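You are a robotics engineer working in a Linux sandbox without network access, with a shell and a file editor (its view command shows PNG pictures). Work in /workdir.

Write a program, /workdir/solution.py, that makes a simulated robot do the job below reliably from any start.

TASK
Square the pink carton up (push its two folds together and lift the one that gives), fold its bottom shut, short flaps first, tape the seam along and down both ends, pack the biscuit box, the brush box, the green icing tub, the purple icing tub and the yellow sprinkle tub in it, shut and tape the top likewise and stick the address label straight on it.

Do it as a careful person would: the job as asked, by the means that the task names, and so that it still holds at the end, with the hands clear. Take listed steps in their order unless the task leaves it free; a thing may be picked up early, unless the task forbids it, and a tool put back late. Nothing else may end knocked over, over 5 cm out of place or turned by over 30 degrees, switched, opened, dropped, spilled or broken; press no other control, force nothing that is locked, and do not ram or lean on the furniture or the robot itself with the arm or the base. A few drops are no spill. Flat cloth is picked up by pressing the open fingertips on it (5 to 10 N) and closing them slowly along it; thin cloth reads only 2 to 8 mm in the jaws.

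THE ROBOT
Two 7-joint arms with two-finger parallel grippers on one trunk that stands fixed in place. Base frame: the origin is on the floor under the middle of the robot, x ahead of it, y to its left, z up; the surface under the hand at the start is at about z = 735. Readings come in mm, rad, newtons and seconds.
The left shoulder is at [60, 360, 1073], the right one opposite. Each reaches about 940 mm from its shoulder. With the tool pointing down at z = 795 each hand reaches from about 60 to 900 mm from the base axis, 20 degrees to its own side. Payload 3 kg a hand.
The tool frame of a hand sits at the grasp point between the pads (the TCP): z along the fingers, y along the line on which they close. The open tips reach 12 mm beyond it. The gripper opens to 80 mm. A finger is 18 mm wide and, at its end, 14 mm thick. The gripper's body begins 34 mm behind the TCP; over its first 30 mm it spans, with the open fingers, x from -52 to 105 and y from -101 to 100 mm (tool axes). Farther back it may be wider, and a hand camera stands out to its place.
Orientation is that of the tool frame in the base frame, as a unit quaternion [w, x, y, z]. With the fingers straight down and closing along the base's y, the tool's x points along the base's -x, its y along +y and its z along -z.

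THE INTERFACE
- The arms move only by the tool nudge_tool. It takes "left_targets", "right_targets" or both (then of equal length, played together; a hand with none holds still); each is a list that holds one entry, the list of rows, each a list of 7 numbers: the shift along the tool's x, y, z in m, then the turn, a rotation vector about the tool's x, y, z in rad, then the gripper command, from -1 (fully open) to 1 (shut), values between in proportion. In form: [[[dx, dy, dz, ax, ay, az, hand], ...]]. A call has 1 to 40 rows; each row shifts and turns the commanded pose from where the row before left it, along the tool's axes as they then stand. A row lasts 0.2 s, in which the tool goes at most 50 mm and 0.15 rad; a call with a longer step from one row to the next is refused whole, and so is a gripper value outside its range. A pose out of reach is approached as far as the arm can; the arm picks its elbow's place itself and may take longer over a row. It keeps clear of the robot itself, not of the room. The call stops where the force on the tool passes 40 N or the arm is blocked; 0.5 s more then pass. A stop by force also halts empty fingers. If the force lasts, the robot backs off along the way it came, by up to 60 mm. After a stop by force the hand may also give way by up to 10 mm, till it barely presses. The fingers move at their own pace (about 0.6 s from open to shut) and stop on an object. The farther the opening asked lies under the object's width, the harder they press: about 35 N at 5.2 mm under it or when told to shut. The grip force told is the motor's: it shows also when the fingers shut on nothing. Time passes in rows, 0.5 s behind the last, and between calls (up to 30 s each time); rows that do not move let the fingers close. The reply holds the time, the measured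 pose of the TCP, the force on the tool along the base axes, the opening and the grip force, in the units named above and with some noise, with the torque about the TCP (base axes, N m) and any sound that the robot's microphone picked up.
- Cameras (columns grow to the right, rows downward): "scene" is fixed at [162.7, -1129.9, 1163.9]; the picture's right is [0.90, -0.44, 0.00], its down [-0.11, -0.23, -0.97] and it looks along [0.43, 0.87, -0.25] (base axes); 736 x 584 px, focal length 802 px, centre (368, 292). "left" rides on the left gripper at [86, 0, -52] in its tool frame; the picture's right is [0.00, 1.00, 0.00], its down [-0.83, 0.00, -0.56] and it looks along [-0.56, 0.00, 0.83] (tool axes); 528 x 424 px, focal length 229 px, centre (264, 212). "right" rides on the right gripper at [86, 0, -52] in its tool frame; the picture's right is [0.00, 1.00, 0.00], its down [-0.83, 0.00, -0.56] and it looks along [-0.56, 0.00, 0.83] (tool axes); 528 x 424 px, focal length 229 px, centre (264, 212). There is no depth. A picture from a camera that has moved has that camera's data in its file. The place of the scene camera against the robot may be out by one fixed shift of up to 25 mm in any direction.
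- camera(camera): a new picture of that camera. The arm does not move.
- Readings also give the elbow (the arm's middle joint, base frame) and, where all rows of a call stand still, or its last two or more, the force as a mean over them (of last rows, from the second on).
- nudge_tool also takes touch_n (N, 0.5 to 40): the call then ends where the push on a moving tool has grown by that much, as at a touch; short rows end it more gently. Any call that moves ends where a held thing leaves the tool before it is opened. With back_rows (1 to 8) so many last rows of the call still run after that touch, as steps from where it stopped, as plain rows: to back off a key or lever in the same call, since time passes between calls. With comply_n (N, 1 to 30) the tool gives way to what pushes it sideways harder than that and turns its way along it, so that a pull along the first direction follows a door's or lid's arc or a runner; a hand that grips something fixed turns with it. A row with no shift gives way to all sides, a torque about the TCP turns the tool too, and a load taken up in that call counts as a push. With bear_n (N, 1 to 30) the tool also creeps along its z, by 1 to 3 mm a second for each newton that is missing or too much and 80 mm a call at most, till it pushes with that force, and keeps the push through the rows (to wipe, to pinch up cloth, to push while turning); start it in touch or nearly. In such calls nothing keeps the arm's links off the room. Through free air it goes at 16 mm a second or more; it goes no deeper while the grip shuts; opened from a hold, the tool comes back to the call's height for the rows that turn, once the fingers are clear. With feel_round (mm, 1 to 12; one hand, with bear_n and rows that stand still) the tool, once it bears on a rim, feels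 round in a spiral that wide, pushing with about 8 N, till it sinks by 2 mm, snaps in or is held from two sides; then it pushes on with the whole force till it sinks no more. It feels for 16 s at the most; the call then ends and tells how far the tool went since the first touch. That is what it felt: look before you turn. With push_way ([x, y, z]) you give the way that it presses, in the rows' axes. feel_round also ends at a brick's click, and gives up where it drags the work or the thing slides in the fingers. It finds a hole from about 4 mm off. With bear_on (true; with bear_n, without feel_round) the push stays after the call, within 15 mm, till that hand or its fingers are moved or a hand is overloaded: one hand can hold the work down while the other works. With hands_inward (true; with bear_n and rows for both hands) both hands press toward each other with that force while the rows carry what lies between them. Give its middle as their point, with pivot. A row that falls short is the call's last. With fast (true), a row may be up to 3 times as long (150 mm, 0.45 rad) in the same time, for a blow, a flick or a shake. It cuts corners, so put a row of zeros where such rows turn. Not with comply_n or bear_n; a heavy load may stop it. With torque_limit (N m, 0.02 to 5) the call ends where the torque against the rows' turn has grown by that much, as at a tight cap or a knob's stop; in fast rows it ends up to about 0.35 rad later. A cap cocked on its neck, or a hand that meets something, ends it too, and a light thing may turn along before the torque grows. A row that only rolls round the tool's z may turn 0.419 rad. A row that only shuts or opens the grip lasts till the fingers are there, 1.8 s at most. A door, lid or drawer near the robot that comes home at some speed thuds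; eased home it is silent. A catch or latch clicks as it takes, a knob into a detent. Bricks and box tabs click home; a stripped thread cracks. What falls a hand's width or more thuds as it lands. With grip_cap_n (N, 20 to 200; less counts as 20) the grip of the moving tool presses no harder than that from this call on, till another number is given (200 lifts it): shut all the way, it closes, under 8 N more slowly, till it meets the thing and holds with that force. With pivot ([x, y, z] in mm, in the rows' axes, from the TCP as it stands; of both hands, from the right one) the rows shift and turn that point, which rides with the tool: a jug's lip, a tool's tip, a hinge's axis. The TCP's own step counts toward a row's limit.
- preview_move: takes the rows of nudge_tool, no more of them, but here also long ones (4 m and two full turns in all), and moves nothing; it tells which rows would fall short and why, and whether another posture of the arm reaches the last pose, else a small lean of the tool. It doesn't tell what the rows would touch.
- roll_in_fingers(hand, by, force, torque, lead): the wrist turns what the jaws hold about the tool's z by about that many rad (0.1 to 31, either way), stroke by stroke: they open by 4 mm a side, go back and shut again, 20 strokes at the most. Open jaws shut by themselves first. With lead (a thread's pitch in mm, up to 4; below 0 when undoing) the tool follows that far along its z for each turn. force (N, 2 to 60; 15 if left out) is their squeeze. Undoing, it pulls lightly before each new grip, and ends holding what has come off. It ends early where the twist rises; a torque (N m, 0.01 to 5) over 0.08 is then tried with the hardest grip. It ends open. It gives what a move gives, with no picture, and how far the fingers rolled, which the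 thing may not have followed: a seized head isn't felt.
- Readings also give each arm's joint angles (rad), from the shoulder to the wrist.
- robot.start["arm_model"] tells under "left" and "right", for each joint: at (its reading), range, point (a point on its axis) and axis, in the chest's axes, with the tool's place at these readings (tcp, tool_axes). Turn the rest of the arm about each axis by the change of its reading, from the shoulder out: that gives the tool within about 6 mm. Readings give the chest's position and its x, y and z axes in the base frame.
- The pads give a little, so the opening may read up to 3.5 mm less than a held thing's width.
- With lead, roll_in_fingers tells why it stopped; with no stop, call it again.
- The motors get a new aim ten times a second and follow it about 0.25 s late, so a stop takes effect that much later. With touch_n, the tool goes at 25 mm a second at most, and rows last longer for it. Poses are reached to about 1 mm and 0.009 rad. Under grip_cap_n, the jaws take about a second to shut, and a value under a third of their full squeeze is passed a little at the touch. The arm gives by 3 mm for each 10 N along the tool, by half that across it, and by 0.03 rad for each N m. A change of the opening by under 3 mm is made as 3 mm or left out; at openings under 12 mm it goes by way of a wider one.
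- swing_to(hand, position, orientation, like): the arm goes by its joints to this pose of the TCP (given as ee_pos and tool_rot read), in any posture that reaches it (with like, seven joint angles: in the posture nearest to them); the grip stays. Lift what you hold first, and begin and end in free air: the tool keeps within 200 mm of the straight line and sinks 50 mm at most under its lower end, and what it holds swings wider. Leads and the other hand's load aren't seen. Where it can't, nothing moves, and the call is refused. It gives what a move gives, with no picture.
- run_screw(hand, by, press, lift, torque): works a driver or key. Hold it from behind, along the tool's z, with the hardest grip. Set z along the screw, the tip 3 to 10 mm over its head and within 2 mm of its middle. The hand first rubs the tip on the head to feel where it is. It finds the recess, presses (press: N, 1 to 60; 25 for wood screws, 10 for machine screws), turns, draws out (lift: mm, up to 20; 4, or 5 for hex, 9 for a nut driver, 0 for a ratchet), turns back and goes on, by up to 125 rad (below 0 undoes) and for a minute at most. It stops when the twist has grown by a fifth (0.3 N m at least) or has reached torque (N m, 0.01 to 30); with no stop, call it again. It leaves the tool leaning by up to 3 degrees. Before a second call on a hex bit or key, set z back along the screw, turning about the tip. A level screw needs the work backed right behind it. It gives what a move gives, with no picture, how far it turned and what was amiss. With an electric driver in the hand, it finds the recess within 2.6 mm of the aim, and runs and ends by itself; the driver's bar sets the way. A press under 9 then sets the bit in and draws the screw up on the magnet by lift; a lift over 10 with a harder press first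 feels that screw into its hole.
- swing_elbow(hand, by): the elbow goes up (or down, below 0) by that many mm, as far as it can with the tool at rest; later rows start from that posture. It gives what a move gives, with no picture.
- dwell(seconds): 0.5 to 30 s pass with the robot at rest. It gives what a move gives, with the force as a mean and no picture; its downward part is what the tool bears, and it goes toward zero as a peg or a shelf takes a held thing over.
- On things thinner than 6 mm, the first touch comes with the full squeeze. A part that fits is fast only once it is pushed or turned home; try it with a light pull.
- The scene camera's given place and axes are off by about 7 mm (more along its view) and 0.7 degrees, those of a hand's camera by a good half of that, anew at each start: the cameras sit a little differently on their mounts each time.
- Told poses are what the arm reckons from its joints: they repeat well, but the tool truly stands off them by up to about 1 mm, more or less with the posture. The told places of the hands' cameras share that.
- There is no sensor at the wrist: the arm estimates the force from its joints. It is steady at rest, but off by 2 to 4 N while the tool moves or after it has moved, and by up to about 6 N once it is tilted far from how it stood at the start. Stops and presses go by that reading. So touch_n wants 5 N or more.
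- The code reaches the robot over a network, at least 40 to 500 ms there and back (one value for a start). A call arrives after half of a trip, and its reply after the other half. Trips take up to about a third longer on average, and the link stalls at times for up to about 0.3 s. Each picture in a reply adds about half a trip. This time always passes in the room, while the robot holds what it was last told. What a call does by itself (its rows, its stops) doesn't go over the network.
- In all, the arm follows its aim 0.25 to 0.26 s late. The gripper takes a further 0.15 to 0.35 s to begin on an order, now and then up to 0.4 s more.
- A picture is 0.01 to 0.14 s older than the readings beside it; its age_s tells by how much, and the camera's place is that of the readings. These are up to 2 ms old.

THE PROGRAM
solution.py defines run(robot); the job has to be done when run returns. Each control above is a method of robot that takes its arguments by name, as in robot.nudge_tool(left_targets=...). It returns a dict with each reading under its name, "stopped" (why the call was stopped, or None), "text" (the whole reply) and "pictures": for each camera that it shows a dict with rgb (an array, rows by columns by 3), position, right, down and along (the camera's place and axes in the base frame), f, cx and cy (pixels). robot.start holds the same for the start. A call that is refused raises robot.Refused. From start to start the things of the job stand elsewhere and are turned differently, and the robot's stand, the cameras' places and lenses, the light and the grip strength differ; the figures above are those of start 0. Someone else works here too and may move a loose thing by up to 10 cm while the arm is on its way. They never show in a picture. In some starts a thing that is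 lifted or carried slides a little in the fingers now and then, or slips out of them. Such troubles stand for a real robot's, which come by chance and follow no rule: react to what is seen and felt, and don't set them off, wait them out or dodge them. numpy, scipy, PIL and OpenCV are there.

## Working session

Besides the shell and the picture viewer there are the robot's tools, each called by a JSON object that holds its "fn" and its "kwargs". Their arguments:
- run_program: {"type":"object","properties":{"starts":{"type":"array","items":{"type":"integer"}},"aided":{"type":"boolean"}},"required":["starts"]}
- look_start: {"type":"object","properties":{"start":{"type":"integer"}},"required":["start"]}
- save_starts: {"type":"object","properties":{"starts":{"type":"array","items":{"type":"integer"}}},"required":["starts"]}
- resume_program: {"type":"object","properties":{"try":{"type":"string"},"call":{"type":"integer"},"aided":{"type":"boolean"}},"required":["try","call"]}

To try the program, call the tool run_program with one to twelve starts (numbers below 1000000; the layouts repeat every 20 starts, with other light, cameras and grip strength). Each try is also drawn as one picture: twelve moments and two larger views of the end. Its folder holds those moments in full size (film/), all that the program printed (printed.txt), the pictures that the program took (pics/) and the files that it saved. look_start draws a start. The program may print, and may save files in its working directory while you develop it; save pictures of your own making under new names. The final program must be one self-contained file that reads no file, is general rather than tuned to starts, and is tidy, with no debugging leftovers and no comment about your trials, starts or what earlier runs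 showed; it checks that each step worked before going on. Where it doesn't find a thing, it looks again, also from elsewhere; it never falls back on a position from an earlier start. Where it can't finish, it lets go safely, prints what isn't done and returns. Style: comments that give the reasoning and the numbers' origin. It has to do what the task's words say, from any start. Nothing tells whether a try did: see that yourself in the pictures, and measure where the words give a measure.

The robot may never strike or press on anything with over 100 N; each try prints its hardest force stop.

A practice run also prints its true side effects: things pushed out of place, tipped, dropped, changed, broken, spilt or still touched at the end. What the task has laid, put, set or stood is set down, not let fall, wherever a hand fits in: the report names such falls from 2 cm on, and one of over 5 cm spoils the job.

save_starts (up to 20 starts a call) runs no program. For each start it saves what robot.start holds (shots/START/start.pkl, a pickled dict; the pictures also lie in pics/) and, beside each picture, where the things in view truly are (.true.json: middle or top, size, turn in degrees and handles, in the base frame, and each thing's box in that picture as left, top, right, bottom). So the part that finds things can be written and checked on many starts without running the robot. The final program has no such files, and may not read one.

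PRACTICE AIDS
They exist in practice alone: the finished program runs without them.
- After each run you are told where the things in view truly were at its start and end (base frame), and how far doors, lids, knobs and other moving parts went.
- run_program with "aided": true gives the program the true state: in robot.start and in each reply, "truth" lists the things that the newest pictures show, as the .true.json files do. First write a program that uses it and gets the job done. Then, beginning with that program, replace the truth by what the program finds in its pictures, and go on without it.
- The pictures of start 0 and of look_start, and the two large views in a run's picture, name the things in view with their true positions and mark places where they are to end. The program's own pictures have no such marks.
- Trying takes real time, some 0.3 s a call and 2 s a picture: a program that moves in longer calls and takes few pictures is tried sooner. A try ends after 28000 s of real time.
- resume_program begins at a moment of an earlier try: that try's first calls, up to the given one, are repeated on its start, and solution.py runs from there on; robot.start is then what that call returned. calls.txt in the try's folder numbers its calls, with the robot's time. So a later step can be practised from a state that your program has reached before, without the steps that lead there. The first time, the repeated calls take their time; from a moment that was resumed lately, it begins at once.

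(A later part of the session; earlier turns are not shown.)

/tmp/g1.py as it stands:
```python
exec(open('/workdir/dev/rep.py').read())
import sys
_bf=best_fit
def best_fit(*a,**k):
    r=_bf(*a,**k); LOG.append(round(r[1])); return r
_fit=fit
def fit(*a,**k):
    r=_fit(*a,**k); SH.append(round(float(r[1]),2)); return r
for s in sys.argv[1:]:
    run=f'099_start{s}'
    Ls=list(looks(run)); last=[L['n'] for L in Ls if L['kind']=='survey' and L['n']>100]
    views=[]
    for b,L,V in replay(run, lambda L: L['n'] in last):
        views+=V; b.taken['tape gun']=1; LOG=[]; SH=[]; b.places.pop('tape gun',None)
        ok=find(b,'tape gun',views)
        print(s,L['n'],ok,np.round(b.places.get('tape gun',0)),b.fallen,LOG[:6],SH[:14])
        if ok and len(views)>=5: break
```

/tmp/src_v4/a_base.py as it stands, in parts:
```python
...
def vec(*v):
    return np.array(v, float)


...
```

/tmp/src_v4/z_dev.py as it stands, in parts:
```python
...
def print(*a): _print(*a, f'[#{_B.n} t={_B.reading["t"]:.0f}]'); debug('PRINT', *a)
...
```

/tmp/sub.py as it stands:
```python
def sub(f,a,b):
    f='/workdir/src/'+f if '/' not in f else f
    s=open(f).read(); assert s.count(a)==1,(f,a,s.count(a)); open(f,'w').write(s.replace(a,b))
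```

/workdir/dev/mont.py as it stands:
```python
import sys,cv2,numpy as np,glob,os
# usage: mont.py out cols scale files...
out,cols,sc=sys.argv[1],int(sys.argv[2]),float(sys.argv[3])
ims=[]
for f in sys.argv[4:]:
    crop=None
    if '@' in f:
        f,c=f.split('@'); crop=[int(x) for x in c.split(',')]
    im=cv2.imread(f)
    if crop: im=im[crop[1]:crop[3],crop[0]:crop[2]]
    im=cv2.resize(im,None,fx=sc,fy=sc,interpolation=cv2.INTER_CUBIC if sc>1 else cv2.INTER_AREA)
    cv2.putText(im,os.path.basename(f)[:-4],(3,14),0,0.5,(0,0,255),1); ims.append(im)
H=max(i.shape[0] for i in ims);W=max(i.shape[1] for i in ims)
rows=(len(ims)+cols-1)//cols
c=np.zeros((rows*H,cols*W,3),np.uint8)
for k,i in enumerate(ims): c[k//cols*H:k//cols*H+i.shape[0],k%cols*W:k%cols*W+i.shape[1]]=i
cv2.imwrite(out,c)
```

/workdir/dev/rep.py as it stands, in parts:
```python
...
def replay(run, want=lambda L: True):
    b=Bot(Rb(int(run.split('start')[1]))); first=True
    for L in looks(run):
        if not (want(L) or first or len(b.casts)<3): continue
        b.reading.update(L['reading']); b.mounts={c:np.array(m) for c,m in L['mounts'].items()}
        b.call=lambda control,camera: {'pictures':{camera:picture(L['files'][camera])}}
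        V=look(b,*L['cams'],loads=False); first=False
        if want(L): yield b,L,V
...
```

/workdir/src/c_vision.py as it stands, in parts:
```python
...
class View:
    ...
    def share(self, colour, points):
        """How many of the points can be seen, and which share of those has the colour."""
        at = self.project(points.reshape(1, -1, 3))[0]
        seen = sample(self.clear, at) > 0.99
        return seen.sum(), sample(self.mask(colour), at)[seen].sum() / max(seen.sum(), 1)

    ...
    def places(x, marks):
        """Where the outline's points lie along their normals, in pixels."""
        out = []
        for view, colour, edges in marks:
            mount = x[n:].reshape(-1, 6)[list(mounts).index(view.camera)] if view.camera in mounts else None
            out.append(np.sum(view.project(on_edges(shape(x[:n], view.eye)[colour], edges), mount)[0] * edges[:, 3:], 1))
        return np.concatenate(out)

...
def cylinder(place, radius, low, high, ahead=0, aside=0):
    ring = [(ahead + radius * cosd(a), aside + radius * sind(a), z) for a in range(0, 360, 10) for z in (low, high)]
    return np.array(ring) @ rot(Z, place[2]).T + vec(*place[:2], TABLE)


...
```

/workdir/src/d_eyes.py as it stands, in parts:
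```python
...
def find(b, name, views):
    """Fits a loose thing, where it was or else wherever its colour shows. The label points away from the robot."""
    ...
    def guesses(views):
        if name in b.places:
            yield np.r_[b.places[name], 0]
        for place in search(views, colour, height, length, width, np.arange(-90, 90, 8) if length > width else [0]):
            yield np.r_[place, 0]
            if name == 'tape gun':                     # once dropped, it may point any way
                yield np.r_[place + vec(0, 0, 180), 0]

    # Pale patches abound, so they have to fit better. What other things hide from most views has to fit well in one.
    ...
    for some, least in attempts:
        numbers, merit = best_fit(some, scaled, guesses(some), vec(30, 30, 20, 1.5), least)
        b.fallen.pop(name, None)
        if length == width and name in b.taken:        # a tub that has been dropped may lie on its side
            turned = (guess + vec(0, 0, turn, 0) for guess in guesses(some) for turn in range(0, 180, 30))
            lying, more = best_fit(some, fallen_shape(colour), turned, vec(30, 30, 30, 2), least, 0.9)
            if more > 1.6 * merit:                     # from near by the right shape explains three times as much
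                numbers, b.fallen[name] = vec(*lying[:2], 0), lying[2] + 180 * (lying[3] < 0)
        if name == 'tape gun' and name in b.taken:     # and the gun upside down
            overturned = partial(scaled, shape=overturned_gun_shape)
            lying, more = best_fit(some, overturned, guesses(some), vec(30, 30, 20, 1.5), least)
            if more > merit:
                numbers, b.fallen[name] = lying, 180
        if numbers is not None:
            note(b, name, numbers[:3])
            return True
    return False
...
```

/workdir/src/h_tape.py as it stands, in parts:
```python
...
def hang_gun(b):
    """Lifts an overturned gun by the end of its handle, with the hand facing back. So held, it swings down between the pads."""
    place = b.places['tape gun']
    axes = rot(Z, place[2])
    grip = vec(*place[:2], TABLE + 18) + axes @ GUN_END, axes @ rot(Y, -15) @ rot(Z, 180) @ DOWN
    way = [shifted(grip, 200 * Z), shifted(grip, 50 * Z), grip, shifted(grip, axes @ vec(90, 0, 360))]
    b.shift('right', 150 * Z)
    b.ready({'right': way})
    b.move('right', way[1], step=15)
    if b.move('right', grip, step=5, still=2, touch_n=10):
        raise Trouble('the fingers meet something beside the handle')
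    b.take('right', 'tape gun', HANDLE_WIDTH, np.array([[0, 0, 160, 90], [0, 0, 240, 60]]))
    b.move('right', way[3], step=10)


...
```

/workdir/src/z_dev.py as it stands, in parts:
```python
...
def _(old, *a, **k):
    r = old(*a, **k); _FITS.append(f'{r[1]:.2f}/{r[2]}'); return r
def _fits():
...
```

```bash
cd /workdir; grep -a "tape gun\|hang\|lay_gun\|>>\|take_gun\|close_in" runs/101_start8/log.txt | cut -c1-170 | head -50; python3 dev/mont.py /tmp/m.png 4 0.65 $(ls runs/101_start8/pics/*_scene.png | tail -6) $(ls runs/101_start8/pics/*_right.png | tail -1) $(ls runs/101_start8/film/*.png | tail -1)
```

```text
   #5 find tape gun [ 482. -440.   61.] 0.18/43 0.26/41 0.16/38 0.26/41 0.16/38 0.24/41 0.67/112 0.34/34 0.66/111 0.33/33 0.68/113 0.28/30
#10 344s ready<take_gun R[ 493 -235 1110] F[-2 -1  1] w49.9
#12 348s close_in<take_gun R[ 509 -392  885] F[0 1 3] w49.9
   #13 find tape gun [ 483. -439.   62.] 0.39/60 0.39/60 0.98/60 0.87/98
#14 351s close_in<take_gun R[ 510 -391  819] F[2 3 3] w49.9
   #15 find tape gun [ 500. -410.  241.] 0.29/44 0.29/44 0.77/56 0.75/92 0.75/92 0.93/66
PRINT While taping the bottom: the tape gun has been moved.
   #21 find tape gun [ 482. -441.   61.] 0.28/45 0.18/43 0.26/42 0.17/40 0.27/43 0.15/36 0.27/43 0.29/31 0.66/111 0.34/34 0.67/111 0.34/34 0.67/111 0.29/31
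#27 379s close_in<take_gun R[ 508 -393  884] F[-1  0  3] w49.9
   #28 find tape gun [ 483. -439.   62.] 0.41/63 0.41/63 1.00/61 0.87/100
#29 382s close_in<take_gun R[ 509 -391  819] F[ 0 -2  2] w49.9
   #30 find tape gun [ 500. -410.  241.] 0.27/41 0.27/41 0.74/54 0.20/36 0.61/57 0.21/33 0.74/54 0.74/91 0.74/91 0.92/65
PRINT While taping the bottom: the tape gun has been moved.
   #36 find tape gun [ 482. -441.   61.] 0.27/42 0.17/40 0.27/42 0.15/37 0.26/41 0.13/33 0.27/44 0.30/32 0.67/112 0.35/35 0.67/112 0.35/35 0.69/114 0.29/31
#42 410s close_in<take_gun R[ 508 -392  884] F[0 0 3] w49.9
   #43 find tape gun [ 483. -439.   62.] 0.40/61 0.40/61 0.98/60 0.88/99
#44 413s close_in<take_gun R[ 510 -391  818] F[-1  1  3] w49.9
   #45 find tape gun [ 484. -440.   62.] 0.29/44 0.29/44 0.77/56 0.76/92
#46 415s hang_gun<take_gun R[ 509 -391  970] F[1 0 0] w49.9
#48 424s hang_gun<take_gun R[ 465 -473  802] F[ 1 -1  1] w49.9
#49 427s hang_gun<take_gun R[ 465 -473  753] F[0 1 0] w49.9
#51 438s hang_gun<take_gun R[ 508 -395 1111] F[ 1  1 -3] w21.8
#55 447s jaws<lay_gun_over R[ 551 -412 1105] F[-2 -2 -2] w22.1
#57 452s lay_gun_over<take_gun R[ 549 -413 1105] F[ 0  1 -1] w21.8
#59 455s jaws<lay_gun_over R[ 549 -412 1105] F[ 2  0 -4] w21.8
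#61 465s lay_gun_over<take_gun R[ 563 -416  975] F[ 1  0 -3] w21.8
#62 475s lay_gun_over<take_gun R[ 436 -438  776] F[ 0 -1  1] w21.8
#63 476s lay_gun_over<take_gun R[ 435 -438  769] F[2 0 1] w21.8
#67 485s lay_gun_over<take_gun R[ 435 -437  966] F[ 0 -1  2] w49.9
PRINT While taping the bottom: the tape gun lay upside down and has been turned over.
```

View /tmp/m.png

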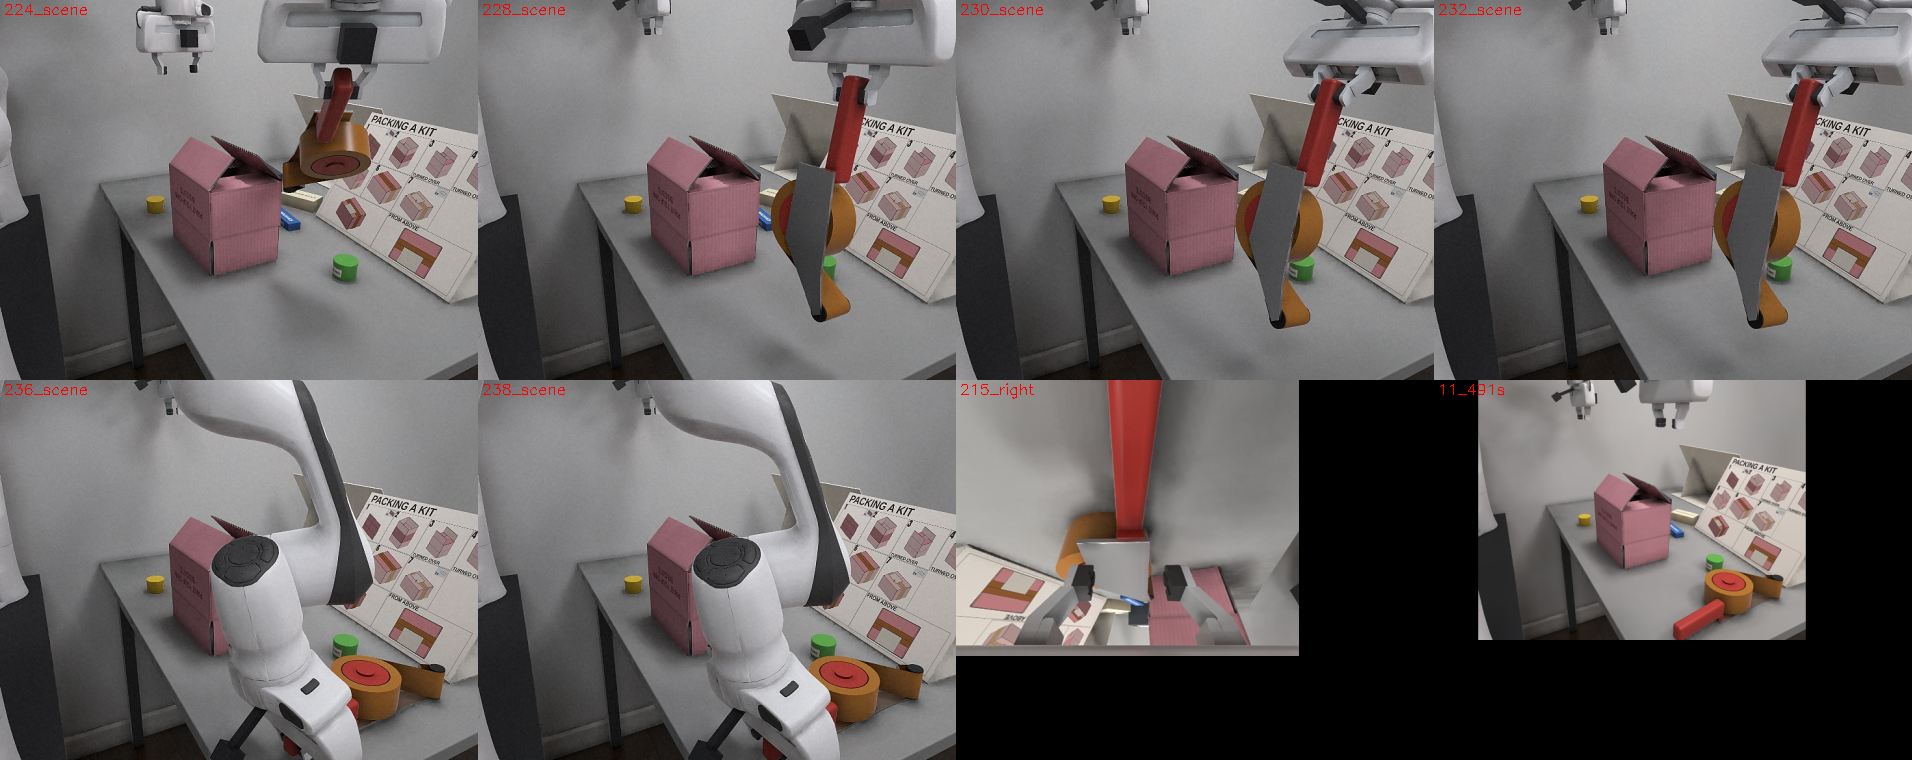

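```bash
cd /workdir; cat > /tmp/ed6.py <<'E'
exec(open('/tmp/sub.py').read())
sub('d_eyes.py', '''            yield np.r_[place, 0]
            if name == 'tape gun':                     # once dropped, it may point any way
                yield np.r_[place + vec(0, 0, 180), 0]
''', '''            if name == 'tape gun':                     # once dropped, it may point either way: toward its roll
                place = max(place, place + vec(0, 0, 180),
                            key=lambda way: sum(view.share('orange', cylinder(way, 45, 25, 50, 130))[1] for view in views))
            yield np.r_[place, 0]
''')
sub('d_eyes.py', '''        if name == 'tape gun' and name in b.taken:     # and the gun upside down''', '''        if name == 'tape gun' and b.gun_place is not None:             # and a dropped gun upside down''')
sub('h_tape.py', '''np.array([[0, 0, 160, 90], [0, 0, 240, 60]]))''', '''np.array([[70, 0, 150, 100], [115, 0, 245, 75]]))''')
E
python3 /tmp/ed6.py; sed -i "s/b.taken\['tape gun'\]=1;/b.gun_place=1;/" /tmp/g1.py; cat > /tmp/g4.py <<'E'
exec(open('/workdir/dev/rep.py').read())
import sys
_fit=fit
def fit(*a,**k):
    r=_fit(*a,**k); SH.append(f'{r[1]:.2f}/{r[2]}'); return r
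for run,ns,first in (('101_start8',(13,15,28,30,43,45),(482,-440,61)),('099_start8',(101,103),(470,-431,9)),('099_start9',(99,101),(400,-433,9))):
  try:
    for b,L,V in replay(run, lambda L: L['n'] in ns):
        b.gun_place=1; SH=[]; b.places['tape gun']=vec(*first)
        ok=find(b,'tape gun',V); print(run,L['n'],ok,np.round(b.places['tape gun']),b.fallen,SH)
  except Exception as e: print(run,repr(e))
E
dev/b.sh; python3 dev/undef.py | head -2; (OMP_NUM_THREADS=1 python3 /tmp/g1.py 2 8 9 3 4 5 10 > /tmp/o1 2>&1 &  (OMP_NUM_THREADS=1 python3 /tmp/g4.py;  OMP_NUM_THREADS=1 timeout 250 python3 dev/fake.py 5:0.02 | grep -v "^==" | tail -4) > /tmp/o2 2>&1; wait); cat /tmp/o1 /tmp/o2
```

```text
undefined set()
unused {'__init__', '_'}
2 117 True [ 264. -247.   16.] {'tape gun': 180} [0, 69] [0.13, 0.37, 0.38, 0.17, 0.85]
2 121 True [ 265. -249.   17.] {'tape gun': 180} [0, 122] [0.06, 0.31, 0.07, 0.1, 0.8]
8 118 True [ 482. -441.   61.] {'tape gun': 180} [0, 49] [0.18, 0.12, 0.16, 0.65, 0.66, 0.66]
8 122 True [ 482. -440.   61.] {'tape gun': 180} [0, 45] [0.11, 0.08, 0.09, 0.56, 0.55, 0.55]
9 116 True [ 448. -576.  120.] {'tape gun': 180} [0, 60] [0.1, 0.16, 0.16, 0.79]
9 120 True [ 448. -576.  120.] {'tape gun': 180} [0, 61] [0.11, 0.11, 0.11, 0.68, 0.12, 0.68]
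3 126 True [ 632. -490.   61.] {} [189, 25] [0.91, 0.51, 0.26, 0.21]
4 116 True [ 603. -518.   45.] {} [170, 0] [0.87, 0.35, 0.28, 0.22]
5 128 True [ 498. -244.  -29.] {} [152, 20] [0.84, 0.49, 0.48, 0.13]
10 120 True [ 449. -538.   45.] {} [122, 0] [0.81, 0.33, 0.15, 0.11]
101_start8 AssertionError(('/workdir/runs/101_start8/pics/168_right.png', 'scene'))
099_start8 101 True [ 470. -429.    9.] {} ['0.84/131', '0.40/49', '0.41/50', '0.41/51', '0.07/4']
099_start8 103 True [ 474. -429.    9.] {} ['0.77/120', '0.31/34', '0.38/48', '0.24/32', '0.07/6']
099_start9 99 True [ 400. -434.   10.] {} ['0.83/128', '0.41/50', '0.39/48', '0.37/46', '0.14/9']
099_start9 101 True [ 403. -434.    9.] {} ['0.84/129', '0.09/8', '0.36/45', '0.23/32', '0.30/38']
While packing the brush box: the hand meets something above the brush box.
moved
While taping the top: fake stop.
The carton is packed, taped and labelled.
```

{"fn": "run_program", "kwargs": {"starts": [451,452,453,454,455,456,457,458,459,460,461,462]}}

```text
start 451: the program ran to its end; ended at 1194 s after 616 calls; force stops 0; side effects: none; picture: runs/102_start451/film.png
truly, at the start (base frame, mm): pink carton middle [644.0, 20.0, 737.0], turned -98.0 degrees; biscuit box middle [847.0, 70.0, 752.0], turned -22.0 degrees; pink carton inside top [600.0, 26.0, 813.0], turned -98.0 degrees; brush box middle [799.0, -85.0, 745.0], turned -105.0 degrees; green icing tub middle [801.0, -210.0, 753.0], turned -62.0 degrees; purple icing tub middle [530.0, 242.0, 753.0], turned 12.0 degrees; yellow sprinkle tub middle [503.0, 333.0, 753.0], turned 116.0 degrees; address label middle [695.0, 291.0, 810.0], turned -97.0 degrees; pink carton back bottom flap middle [534.0, -116.0, 746.0], turned to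 0.0 degrees (shut 90.0, open 0.0); pink carton right bottom flap middle [534.0, -146.0, 739.0], turned to -0.0 degrees (shut 90.0, open 0.0); label feeder middle [721.0, 287.0, 772.0], turned -97.0 degrees; pink carton back wall middle [622.0, -129.0, 746.0], turned to 178.0 degrees (shut 90.0, open 0.0); pink carton right wall middle [618.0, -159.0, 739.0], turned to 2.0 degrees (shut 90.0, open 0.0); pink carton right top flap middle [702.0, -171.0, 739.0], turned to -0.0 degrees (shut 90.0, open 0.0); pink carton back top flap middle [710.0, -142.0, 746.0], turned to 0.0 degrees (shut 90.0, open 0.0); pink carton front bottom flap middle [556.0, 33.0, 737.0], turned to 0.0 degrees (shut 90.0, open 0.0)
truly, at the end (base frame, mm): pink carton middle [662.0, -29.0, 787.0], turned -94.0 degrees; address label middle [619.0, -27.0, 840.0], turned 177.0 degrees; pink carton right top flap middle [579.0, -96.0, 831.0], turned to 94.3 degrees (shut 90.0, open 0.0); pink carton right wall middle [578.0, -134.0, 787.0], turned to 87.6 degrees (shut 90.0, open 0.0); pink carton back top flap middle [546.0, -27.0, 838.0], turned to 90.0 degrees (shut 90.0, open 0.0); pink carton left top flap middle [591.0, 42.0, 831.0], turned to 94.1 degrees (shut 90.0, open 0.0); red tape gun middle [634.0, -391.0, 764.0], turned 6.0 degrees; pink carton left wall middle [593.0, 80.0, 787.0], turned to 87.6 degrees (shut 90.0, open 0.0); pink carton front top flap middle [624.0, -27.0, 838.0], turned to 90.3 degrees (shut 90.0, open 0.0); label feeder middle [721.0, 287.0, 772.0], turned -97.0 degrees; pink carton back wall middle [508.0, -25.0, 787.0], turned to 92.4 degrees (shut 90.0, open 0.0)
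truly, parts that move: pink carton back bottom flap turns from 90 (shut) to 0 (open) degrees: 0 at the start, -100.3 to 90.3 on the way, 90 at the end; pink carton right bottom flap turns from 90 (shut) to 0 (open) degrees: -0 at the start, -0 to 150.9 on the way, 89.7 at the end; pink carton back wall turns from 90 (shut) to 0 (open) degrees: 178 at the start, 45 to 178 on the way, 92.4 at the end; pink carton right wall turns from 90 (shut) to 0 (open) degrees: 2 at the start, 2 to 135 on the way, 87.6 at the end; pink carton right top flap turns from 90 (shut) to 0 (open) degrees: -0 at the start, -123.4 to 156.5 on the way, 94.3 at the end; pink carton back top flap turns from 90 (shut) to 0 (open) degrees: 0 at the start, -125.2 to 90.5 on the way, 90 at the end; pink carton front bottom flap turns from 90 (shut) to 0 (open) degrees: 0 at the start, -100.9 to 90.4 on the way, 90.1 at the end; pink carton left bottom flap turns from 90 (shut) to 0 (open) degrees: 0 at the start, 0 to 150.3 on the way, 89.7 at the end
label at [-1.1 31.   0.1] [#616 t=1192]
The carton is packed, taped and labelled. [#616 t=1192]

start 452: the program ran to its end; ended at 1033 s after 592 calls; force stops 0; side effects: none; picture: runs/102_start452/film.png
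truly, at the start (base frame, mm): pink carton middle [548.0, 70.0, 737.0], turned -80.0 degrees; biscuit box middle [745.0, 45.0, 752.0], turned -90.0 degrees; pink carton inside top [504.0, 63.0, 813.0], turned -80.0 degrees; brush box middle [736.0, -158.0, 745.0], turned -98.0 degrees; green icing tub middle [635.0, -241.0, 753.0], turned -98.0 degrees; purple icing tub middle [547.0, 243.0, 753.0], turned 167.0 degrees; yellow sprinkle tub middle [845.0, 29.0, 753.0], turned 88.0 degrees; address label middle [770.0, 215.0, 810.0], turned -86.0 degrees; pink carton back bottom flap middle [485.0, -92.0, 746.0], turned to 0.0 degrees (shut 90.0, open 0.0); pink carton right bottom flap middle [494.0, -121.0, 739.0], turned to -0.0 degrees (shut 90.0, open 0.0); pink carton back wall middle [573.0, -77.0, 746.0], turned to 178.0 degrees (shut 90.0, open 0.0); pink carton right wall middle [578.0, -107.0, 739.0], turned to 2.0 degrees (shut 90.0, open 0.0); pink carton back top flap middle [661.0, -63.0, 746.0], turned to 0.0 degrees (shut 90.0, open 0.0); pink carton right top flap middle [662.0, -93.0, 739.0], turned to -0.0 degrees (shut 90.0, open 0.0); pink carton front bottom flap middle [461.0, 56.0, 737.0], turned to 0.0 degrees (shut 90.0, open 0.0); pink carton left bottom flap middle [459.0, 86.0, 743.0], turned to 0.0 degrees (shut 90.0, open 0.0)
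truly, at the end (base frame, mm): pink carton middle [595.0, -53.0, 787.0], turned -92.0 degrees; address label middle [555.0, -46.0, 840.0], turned 178.0 degrees; pink carton right top flap middle [514.0, -121.0, 830.0], turned to 95.7 degrees (shut 90.0, open 0.0); pink carton right wall middle [514.0, -159.0, 787.0], turned to 88.6 degrees (shut 90.0, open 0.0); pink carton back top flap middle [479.0, -52.0, 838.0], turned to 90.2 degrees (shut 90.0, open 0.0); pink carton front top flap middle [557.0, -52.0, 838.0], turned to 90.4 degrees (shut 90.0, open 0.0); red tape gun middle [580.0, -404.0, 764.0], turned 10.0 degrees; pink carton left top flap middle [522.0, 17.0, 831.0], turned to 94.1 degrees (shut 90.0, open 0.0); pink carton left wall middle [522.0, 55.0, 787.0], turned to 88.6 degrees (shut 90.0, open 0.0); pink carton back wall middle [441.0, -50.0, 787.0], turned to 91.4 degrees (shut 90.0, open 0.0)
truly, parts that move: pink carton back bottom flap turns from 90 (shut) to 0 (open) degrees: 0 at the start, -100.4 to 90.4 on the way, 90 at the end; pink carton right bottom flap turns from 90 (shut) to 0 (open) degrees: -0 at the start, -0 to 152.5 on the way, 89.7 at the end; pink carton back wall turns from 90 (shut) to 0 (open) degrees: 178 at the start, 45 to 178 on the way, 91.4 at the end; pink carton right wall turns from 90 (shut) to 0 (open) degrees: 2 at the start, 2 to 135 on the way, 88.6 at the end; pink carton back top flap turns from 90 (shut) to 0 (open) degrees: 0 at the start, -125.7 to 90.6 on the way, 90.2 at the end; pink carton right top flap turns from 90 (shut) to 0 (open) degrees: -0 at the start, -124.6 to 158.8 on the way, 95.7 at the end; pink carton front bottom flap turns from 90 (shut) to 0 (open) degrees: 0 at the start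, -101.1 to 90.4 on the way, 90 at the end; pink carton left bottom flap turns from 90 (shut) to 0 (open) degrees: 0 at the start, 0 to 151.1 on the way, 89.7 at the end
label at [ 6.6 33.3  0.2] [#592 t=1032]
The carton is packed, taped and labelled. [#592 t=1032]

start 453: the program ran to its end; ended at 1062 s after 590 calls; force stops 0; side effects: none; picture: runs/102_start453/film.png
truly, at the start (base frame, mm): pink carton middle [526.0, -19.0, 737.0], turned -106.0 degrees; biscuit box middle [769.0, 68.0, 752.0], turned 90.0 degrees; pink carton inside top [483.0, -6.0, 813.0], turned -106.0 degrees; brush box middle [716.0, -93.0, 745.0], turned -103.0 degrees; green icing tub middle [666.0, -256.0, 753.0], turned -68.0 degrees; purple icing tub middle [544.0, 392.0, 753.0], turned -146.0 degrees; yellow sprinkle tub middle [416.0, 156.0, 753.0], turned 120.0 degrees; address label middle [711.0, 234.0, 810.0], turned -64.0 degrees; pink carton back top flap middle [570.0, -187.0, 746.0], turned to 0.0 degrees (shut 90.0, open 0.0); pink carton right top flap middle [558.0, -215.0, 739.0], turned to -0.0 degrees (shut 90.0, open 0.0); red tape gun middle [524.0, -388.0, 764.0], turned 7.0 degrees; carton leaflet middle [876.0, -228.0, 868.0], turned -86.0 degrees; pink carton back wall middle [485.0, -163.0, 746.0], turned to 178.0 degrees (shut 90.0, open 0.0); pink carton right wall middle [477.0, -192.0, 739.0], turned to 2.0 degrees (shut 90.0, open 0.0); label feeder middle [734.0, 245.0, 772.0], turned -64.0 degrees; pink carton left bottom flap middle [452.0, 34.0, 743.0], turned to 0.0 degrees (shut 90.0, open 0.0)
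truly, at the end (base frame, mm): pink carton middle [555.0, -57.0, 787.0], turned -94.0 degrees; address label middle [515.0, -52.0, 840.0], turned 175.0 degrees; pink carton right top flap middle [472.0, -123.0, 832.0], turned to 93.6 degrees (shut 90.0, open 0.0); pink carton right wall middle [471.0, -161.0, 787.0], turned to 87.7 degrees (shut 90.0, open 0.0); pink carton back top flap middle [440.0, -54.0, 838.0], turned to 90.1 degrees (shut 90.0, open 0.0); pink carton front top flap middle [517.0, -54.0, 838.0], turned to 90.3 degrees (shut 90.0, open 0.0); red tape gun middle [530.0, -389.0, 764.0], turned 7.0 degrees; pink carton left top flap middle [485.0, 14.0, 832.0], turned to 93.8 degrees (shut 90.0, open 0.0); pink carton left wall middle [486.0, 52.0, 787.0], turned to 87.7 degrees (shut 90.0, open 0.0); pink carton back wall middle [402.0, -52.0, 787.0], turned to 92.3 degrees (shut 90.0, open 0.0)
truly, parts that move: pink carton back top flap turns from 90 (shut) to 0 (open) degrees: 0 at the start, -126.7 to 90.4 on the way, 90.1 at the end; pink carton right top flap turns from 90 (shut) to 0 (open) degrees: -0 at the start, -123.9 to 155.5 on the way, 93.6 at the end; pink carton back wall turns from 90 (shut) to 0 (open) degrees: 178 at the start, 45 to 178 on the way, 92.3 at the end; pink carton right wall turns from 90 (shut) to 0 (open) degrees: 2 at the start, 2 to 135 on the way, 87.7 at the end; pink carton left bottom flap turns from 90 (shut) to 0 (open) degrees: 0 at the start, 0 to 150.2 on the way, 89.7 at the end; pink carton front top flap turns from 90 (shut) to 0 (open) degrees: 0 at the start, -120.5 to 90.4 on the way, 90.3 at the end; pink carton left top flap turns from 90 (shut) to 0 (open) degrees: 0 at the start, -124.9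 to 155.9 on the way, 93.8 at the end; pink carton right bottom flap turns from 90 (shut) to 0 (open) degrees: -0 at the start, -0 to 153.5 on the way, 89.7 at the end
label at [ 3.  34.6 -0.3] [#590 t=1061]
The carton is packed, taped and labelled. [#590 t=1061]

start 454: the program ran to its end; ended at 1092 s after 653 calls; force stops 1, the hardest at 40 N; side effects: none; picture: runs/102_start454/film.png
truly, at the start (base frame, mm): pink carton middle [415.0, 15.0, 737.0], turned -90.0 degrees; biscuit box middle [661.0, 51.0, 752.0], turned 150.0 degrees; pink carton inside top [370.0, 15.0, 813.0], turned -90.0 degrees; brush box middle [590.0, -120.0, 745.0], turned -90.0 degrees; green icing tub middle [623.0, -237.0, 753.0], turned -70.0 degrees; purple icing tub middle [318.0, 321.0, 753.0], turned -89.0 degrees; yellow sprinkle tub middle [319.0, 161.0, 753.0], turned 170.0 degrees; address label middle [530.0, 245.0, 810.0], turned -90.0 degrees; label feeder middle [556.0, 245.0, 772.0], turned -90.0 degrees; carton leaflet middle [769.0, -245.0, 868.0], turned -90.0 degrees; pink carton back top flap middle [504.0, -135.0, 746.0], turned to 0.0 degrees (shut 90.0, open 0.0); pink carton right top flap middle [500.0, -165.0, 739.0], turned to -0.0 degrees (shut 90.0, open 0.0); pink carton back wall middle [415.0, -135.0, 746.0], turned to 178.0 degrees (shut 90.0, open 0.0); pink carton left top flap middle [500.0, 45.0, 743.0], turned to 0.0 degrees (shut 90.0, open 0.0); pink carton right wall middle [415.0, -165.0, 739.0], turned to 2.0 degrees (shut 90.0, open 0.0); red tape gun middle [454.0, -386.0, 764.0], turned 10.0 degrees
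truly, at the end (base frame, mm): pink carton middle [525.0, -30.0, 787.0], turned -92.0 degrees; address label middle [485.0, -30.0, 840.0], turned 178.0 degrees; pink carton right top flap middle [444.0, -97.0, 831.0], turned to 95.4 degrees (shut 90.0, open 0.0); label feeder middle [556.0, 245.0, 772.0], turned -90.0 degrees; red tape gun middle [459.0, -389.0, 764.0], turned 10.0 degrees; pink carton right wall middle [443.0, -135.0, 787.0], turned to 88.5 degrees (shut 90.0, open 0.0); pink carton left top flap middle [452.0, 40.0, 832.0], turned to 92.6 degrees (shut 90.0, open 0.0); pink carton front top flap middle [487.0, -28.0, 838.0], turned to 90.4 degrees (shut 90.0, open 0.0); pink carton back top flap middle [409.0, -29.0, 838.0], turned to 90.1 degrees (shut 90.0, open 0.0); pink carton left wall middle [452.0, 78.0, 787.0], turned to 88.5 degrees (shut 90.0, open 0.0); carton leaflet middle [769.0, -245.0, 868.0], turned -90.0 degrees
truly, parts that move: pink carton back top flap turns from 90 (shut) to 0 (open) degrees: 0 at the start, -123.7 to 90.6 on the way, 90.1 at the end; pink carton right top flap turns from 90 (shut) to 0 (open) degrees: -0 at the start, -124.7 to 158.6 on the way, 95.4 at the end; pink carton back wall turns from 90 (shut) to 0 (open) degrees: 178 at the start, 45 to 178 on the way, 91.5 at the end; pink carton left top flap turns from 90 (shut) to 0 (open) degrees: 0 at the start, -125.8 to 154.2 on the way, 92.6 at the end; pink carton right wall turns from 90 (shut) to 0 (open) degrees: 2 at the start, 2 to 135 on the way, 88.5 at the end; pink carton front top flap turns from 90 (shut) to 0 (open) degrees: 0 at the start, -122.5 to 90.4 on the way, 90.4 at the end; pink carton right bottom flap turns from 90 (shut)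 to 0 (open) degrees: -0 at the start, -0.1 to 153.1 on the way, 89.7 at the end; pink carton left wall turns from 90 (shut) to 0 (open) degrees: 2 at the start, 2 to 135 on the way, 88.5 at the end
While squaring the carton up: stopped in row 9 (left hand): the force on the tool passed its limit at 40 N (the readings are from after the stop); the commanded pose is now the measured one. [#27 t=38]
While taping the bottom: stopped in row 2 (right hand): the arm was blocked (arm near the robot's body); the commanded pose is now the measured one. [#124 t=221]
label at [ 0.8 34.7  1.1] [#647 t=1092]
The carton is packed, taped and labelled. [#647 t=1092]

start 455: the program ran to its end; ended at 1036 s after 583 calls; force stops 0; side effects: none; picture: runs/102_start455/film.png
truly, at the start (base frame, mm): pink carton middle [465.0, 27.0, 737.0], turned -71.0 degrees; biscuit box middle [791.0, 139.0, 752.0], turned -87.0 degrees; pink carton inside top [423.0, 12.0, 813.0], turned -71.0 degrees; brush box middle [687.0, -148.0, 745.0], turned -91.0 degrees; green icing tub middle [700.0, 18.0, 753.0], turned -162.0 degrees; purple icing tub middle [416.0, 316.0, 753.0], turned 66.0 degrees; yellow sprinkle tub middle [632.0, 316.0, 753.0], turned 151.0 degrees; address label middle [619.0, 203.0, 810.0], turned -93.0 degrees; pink carton right wall middle [525.0, -143.0, 739.0], turned to 2.0 degrees (shut 90.0, open 0.0); pink carton back wall middle [515.0, -115.0, 746.0], turned to 178.0 degrees (shut 90.0, open 0.0); pink carton right top flap middle [605.0, -115.0, 739.0], turned to -0.0 degrees (shut 90.0, open 0.0); pink carton back top flap middle [599.0, -85.0, 746.0], turned to 0.0 degrees (shut 90.0, open 0.0); pink carton right bottom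 flap middle [444.0, -171.0, 739.0], turned to -0.0 degrees (shut 90.0, open 0.0); pink carton back bottom flap middle [431.0, -144.0, 746.0], turned to 0.0 degrees (shut 90.0, open 0.0); red tape gun middle [551.0, -381.0, 764.0], turned 3.0 degrees; label feeder middle [645.0, 201.0, 772.0], turned -93.0 degrees
truly, at the end (base frame, mm): pink carton middle [508.0, -30.0, 787.0], turned -90.0 degrees; address label middle [465.0, -28.0, 840.0], turned -180.0 degrees; pink carton right top flap middle [430.0, -101.0, 831.0], turned to 95.4 degrees (shut 90.0, open 0.0); pink carton right wall middle [431.0, -139.0, 787.0], turned to 88.6 degrees (shut 90.0, open 0.0); red tape gun middle [554.0, -386.0, 764.0], turned 3.0 degrees; pink carton front top flap middle [470.0, -30.0, 838.0], turned to 90.4 degrees (shut 90.0, open 0.0); pink carton left top flap middle [432.0, 37.0, 832.0], turned to 93.8 degrees (shut 90.0, open 0.0); pink carton back top flap middle [392.0, -33.0, 838.0], turned to 90.1 degrees (shut 90.0, open 0.0); label feeder middle [644.0, 201.0, 772.0], turned -93.0 degrees; pink carton left wall middle [431.0, 75.0, 787.0], turned to 88.6 degrees (shut 90.0, open 0.0); pink carton right bottom flap middle [430.0, -100.0, 740.0], turned to 89.7 degrees (shut 90.0, open 0.0)
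truly, parts that move: pink carton right wall turns from 90 (shut) to 0 (open) degrees: 2 at the start, 2 to 135 on the way, 88.6 at the end; pink carton back wall turns from 90 (shut) to 0 (open) degrees: 178 at the start, 45 to 178 on the way, 91.4 at the end; pink carton right top flap turns from 90 (shut) to 0 (open) degrees: -0 at the start, -124.2 to 158.5 on the way, 95.4 at the end; pink carton back top flap turns from 90 (shut) to 0 (open) degrees: 0 at the start, -124.3 to 90.6 on the way, 90.1 at the end; pink carton right bottom flap turns from 90 (shut) to 0 (open) degrees: -0 at the start, -0 to 152.4 on the way, 89.7 at the end; pink carton back bottom flap turns from 90 (shut) to 0 (open) degrees: 0 at the start, -100 to 90.4 on the way, 90 at the end; pink carton left wall turns from 90 (shut) to 0 (open) degrees: 2 at the start, 2 to 135 on the way, 88.6 at the end; pink carton left top flap turns from 90 (shut) to 0 (open) degrees: 0 at the start, -124.3 to 156.1 on the way, 93.8 at the end
label at [ 3.5 34.5  0.5] [#583 t=1035]
The carton is packed, taped and labelled. [#583 t=1035]

start 456: the program ran to its end; ended at 1193 s after 581 calls; force stops 0; side effects: none; picture: runs/102_start456/film.png
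truly, at the start (base frame, mm): pink carton middle [503.0, 76.0, 737.0], turned -100.0 degrees; biscuit box middle [702.0, 145.0, 752.0], turned 80.0 degrees; pink carton inside top [459.0, 84.0, 813.0], turned -100.0 degrees; brush box middle [689.0, -50.0, 745.0], turned -99.0 degrees; green icing tub middle [655.0, -196.0, 753.0], turned -29.0 degrees; purple icing tub middle [492.0, 252.0, 753.0], turned 63.0 degrees; yellow sprinkle tub middle [506.0, 416.0, 753.0], turned -74.0 degrees; address label middle [665.0, 294.0, 810.0], turned -102.0 degrees; pink carton right top flap middle [556.0, -116.0, 739.0], turned to -0.0 degrees (shut 90.0, open 0.0); pink carton back top flap middle [565.0, -87.0, 746.0], turned to 0.0 degrees (shut 90.0, open 0.0); pink carton right wall middle [472.0, -102.0, 739.0], turned to 2.0 degrees (shut 90.0, open 0.0); pink carton back wall middle [477.0, -72.0, 746.0], turned to 178.0 degrees (shut 90.0, open 0.0); red tape gun middle [482.0, -340.0, 764.0], turned 10.0 degrees; pink carton right bottom flap middle [388.0, -87.0, 739.0], turned to -0.0 degrees (shut 90.0, open 0.0); pink carton back bottom flap middle [390.0, -56.0, 746.0], turned to 0.0 degrees (shut 90.0, open 0.0); label feeder middle [690.0, 289.0, 772.0], turned -102.0 degrees
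truly, at the end (base frame, mm): pink carton middle [519.0, -20.0, 787.0], turned -90.0 degrees; address label middle [478.0, -20.0, 840.0], turned 180.0 degrees; pink carton right top flap middle [441.0, -92.0, 830.0], turned to 95.7 degrees (shut 90.0, open 0.0); red tape gun middle [482.0, -349.0, 764.0], turned 12.0 degrees; pink carton right wall middle [443.0, -130.0, 787.0], turned to 87.7 degrees (shut 90.0, open 0.0); pink carton left top flap middle [443.0, 46.0, 832.0], turned to 93.3 degrees (shut 90.0, open 0.0); pink carton front top flap middle [481.0, -20.0, 838.0], turned to 90.4 degrees (shut 90.0, open 0.0); pink carton back top flap middle [404.0, -26.0, 838.0], turned to 90.1 degrees (shut 90.0, open 0.0); pink carton left wall middle [442.0, 84.0, 787.0], turned to 87.7 degrees (shut 90.0, open 0.0); label feeder middle [690.0, 289.0, 772.0], turned -101.0 degrees
truly, parts that move: pink carton right top flap turns from 90 (shut) to 0 (open) degrees: -0 at the start, -123.4 to 158.7 on the way, 95.7 at the end; pink carton back top flap turns from 90 (shut) to 0 (open) degrees: 0 at the start, -124.9 to 90.5 on the way, 90.1 at the end; pink carton right wall turns from 90 (shut) to 0 (open) degrees: 2 at the start, 2 to 135 on the way, 87.7 at the end; pink carton back wall turns from 90 (shut) to 0 (open) degrees: 178 at the start, 45 to 178 on the way, 92.3 at the end; pink carton right bottom flap turns from 90 (shut) to 0 (open) degrees: -0 at the start, -0 to 153.9 on the way, 89.7 at the end; pink carton back bottom flap turns from 90 (shut) to 0 (open) degrees: 0 at the start, -99.7 to 90.4 on the way, 90 at the end; pink carton front top flap turns from 90 (shut) to 0 (open) degrees: 0 at the start, -122.2 to 90.4 on the way, 90.4 at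 the end; pink carton left bottom flap turns from 90 (shut) to 0 (open) degrees: 0 at the start, 0 to 149.1 on the way, 89.7 at the end
While packing the purple icing tub: the purple icing tub has slipped out of the hand. [#272 t=594]
label at [10.5 35.2  0.4] [#580 t=1191]
The carton is packed, taped and labelled. [#580 t=1191]

start 457: the program ran to its end; ended at 661 s after 381 calls; force stops 0; side effects: parcel gun on the floor; picture: runs/102_start457/film.png
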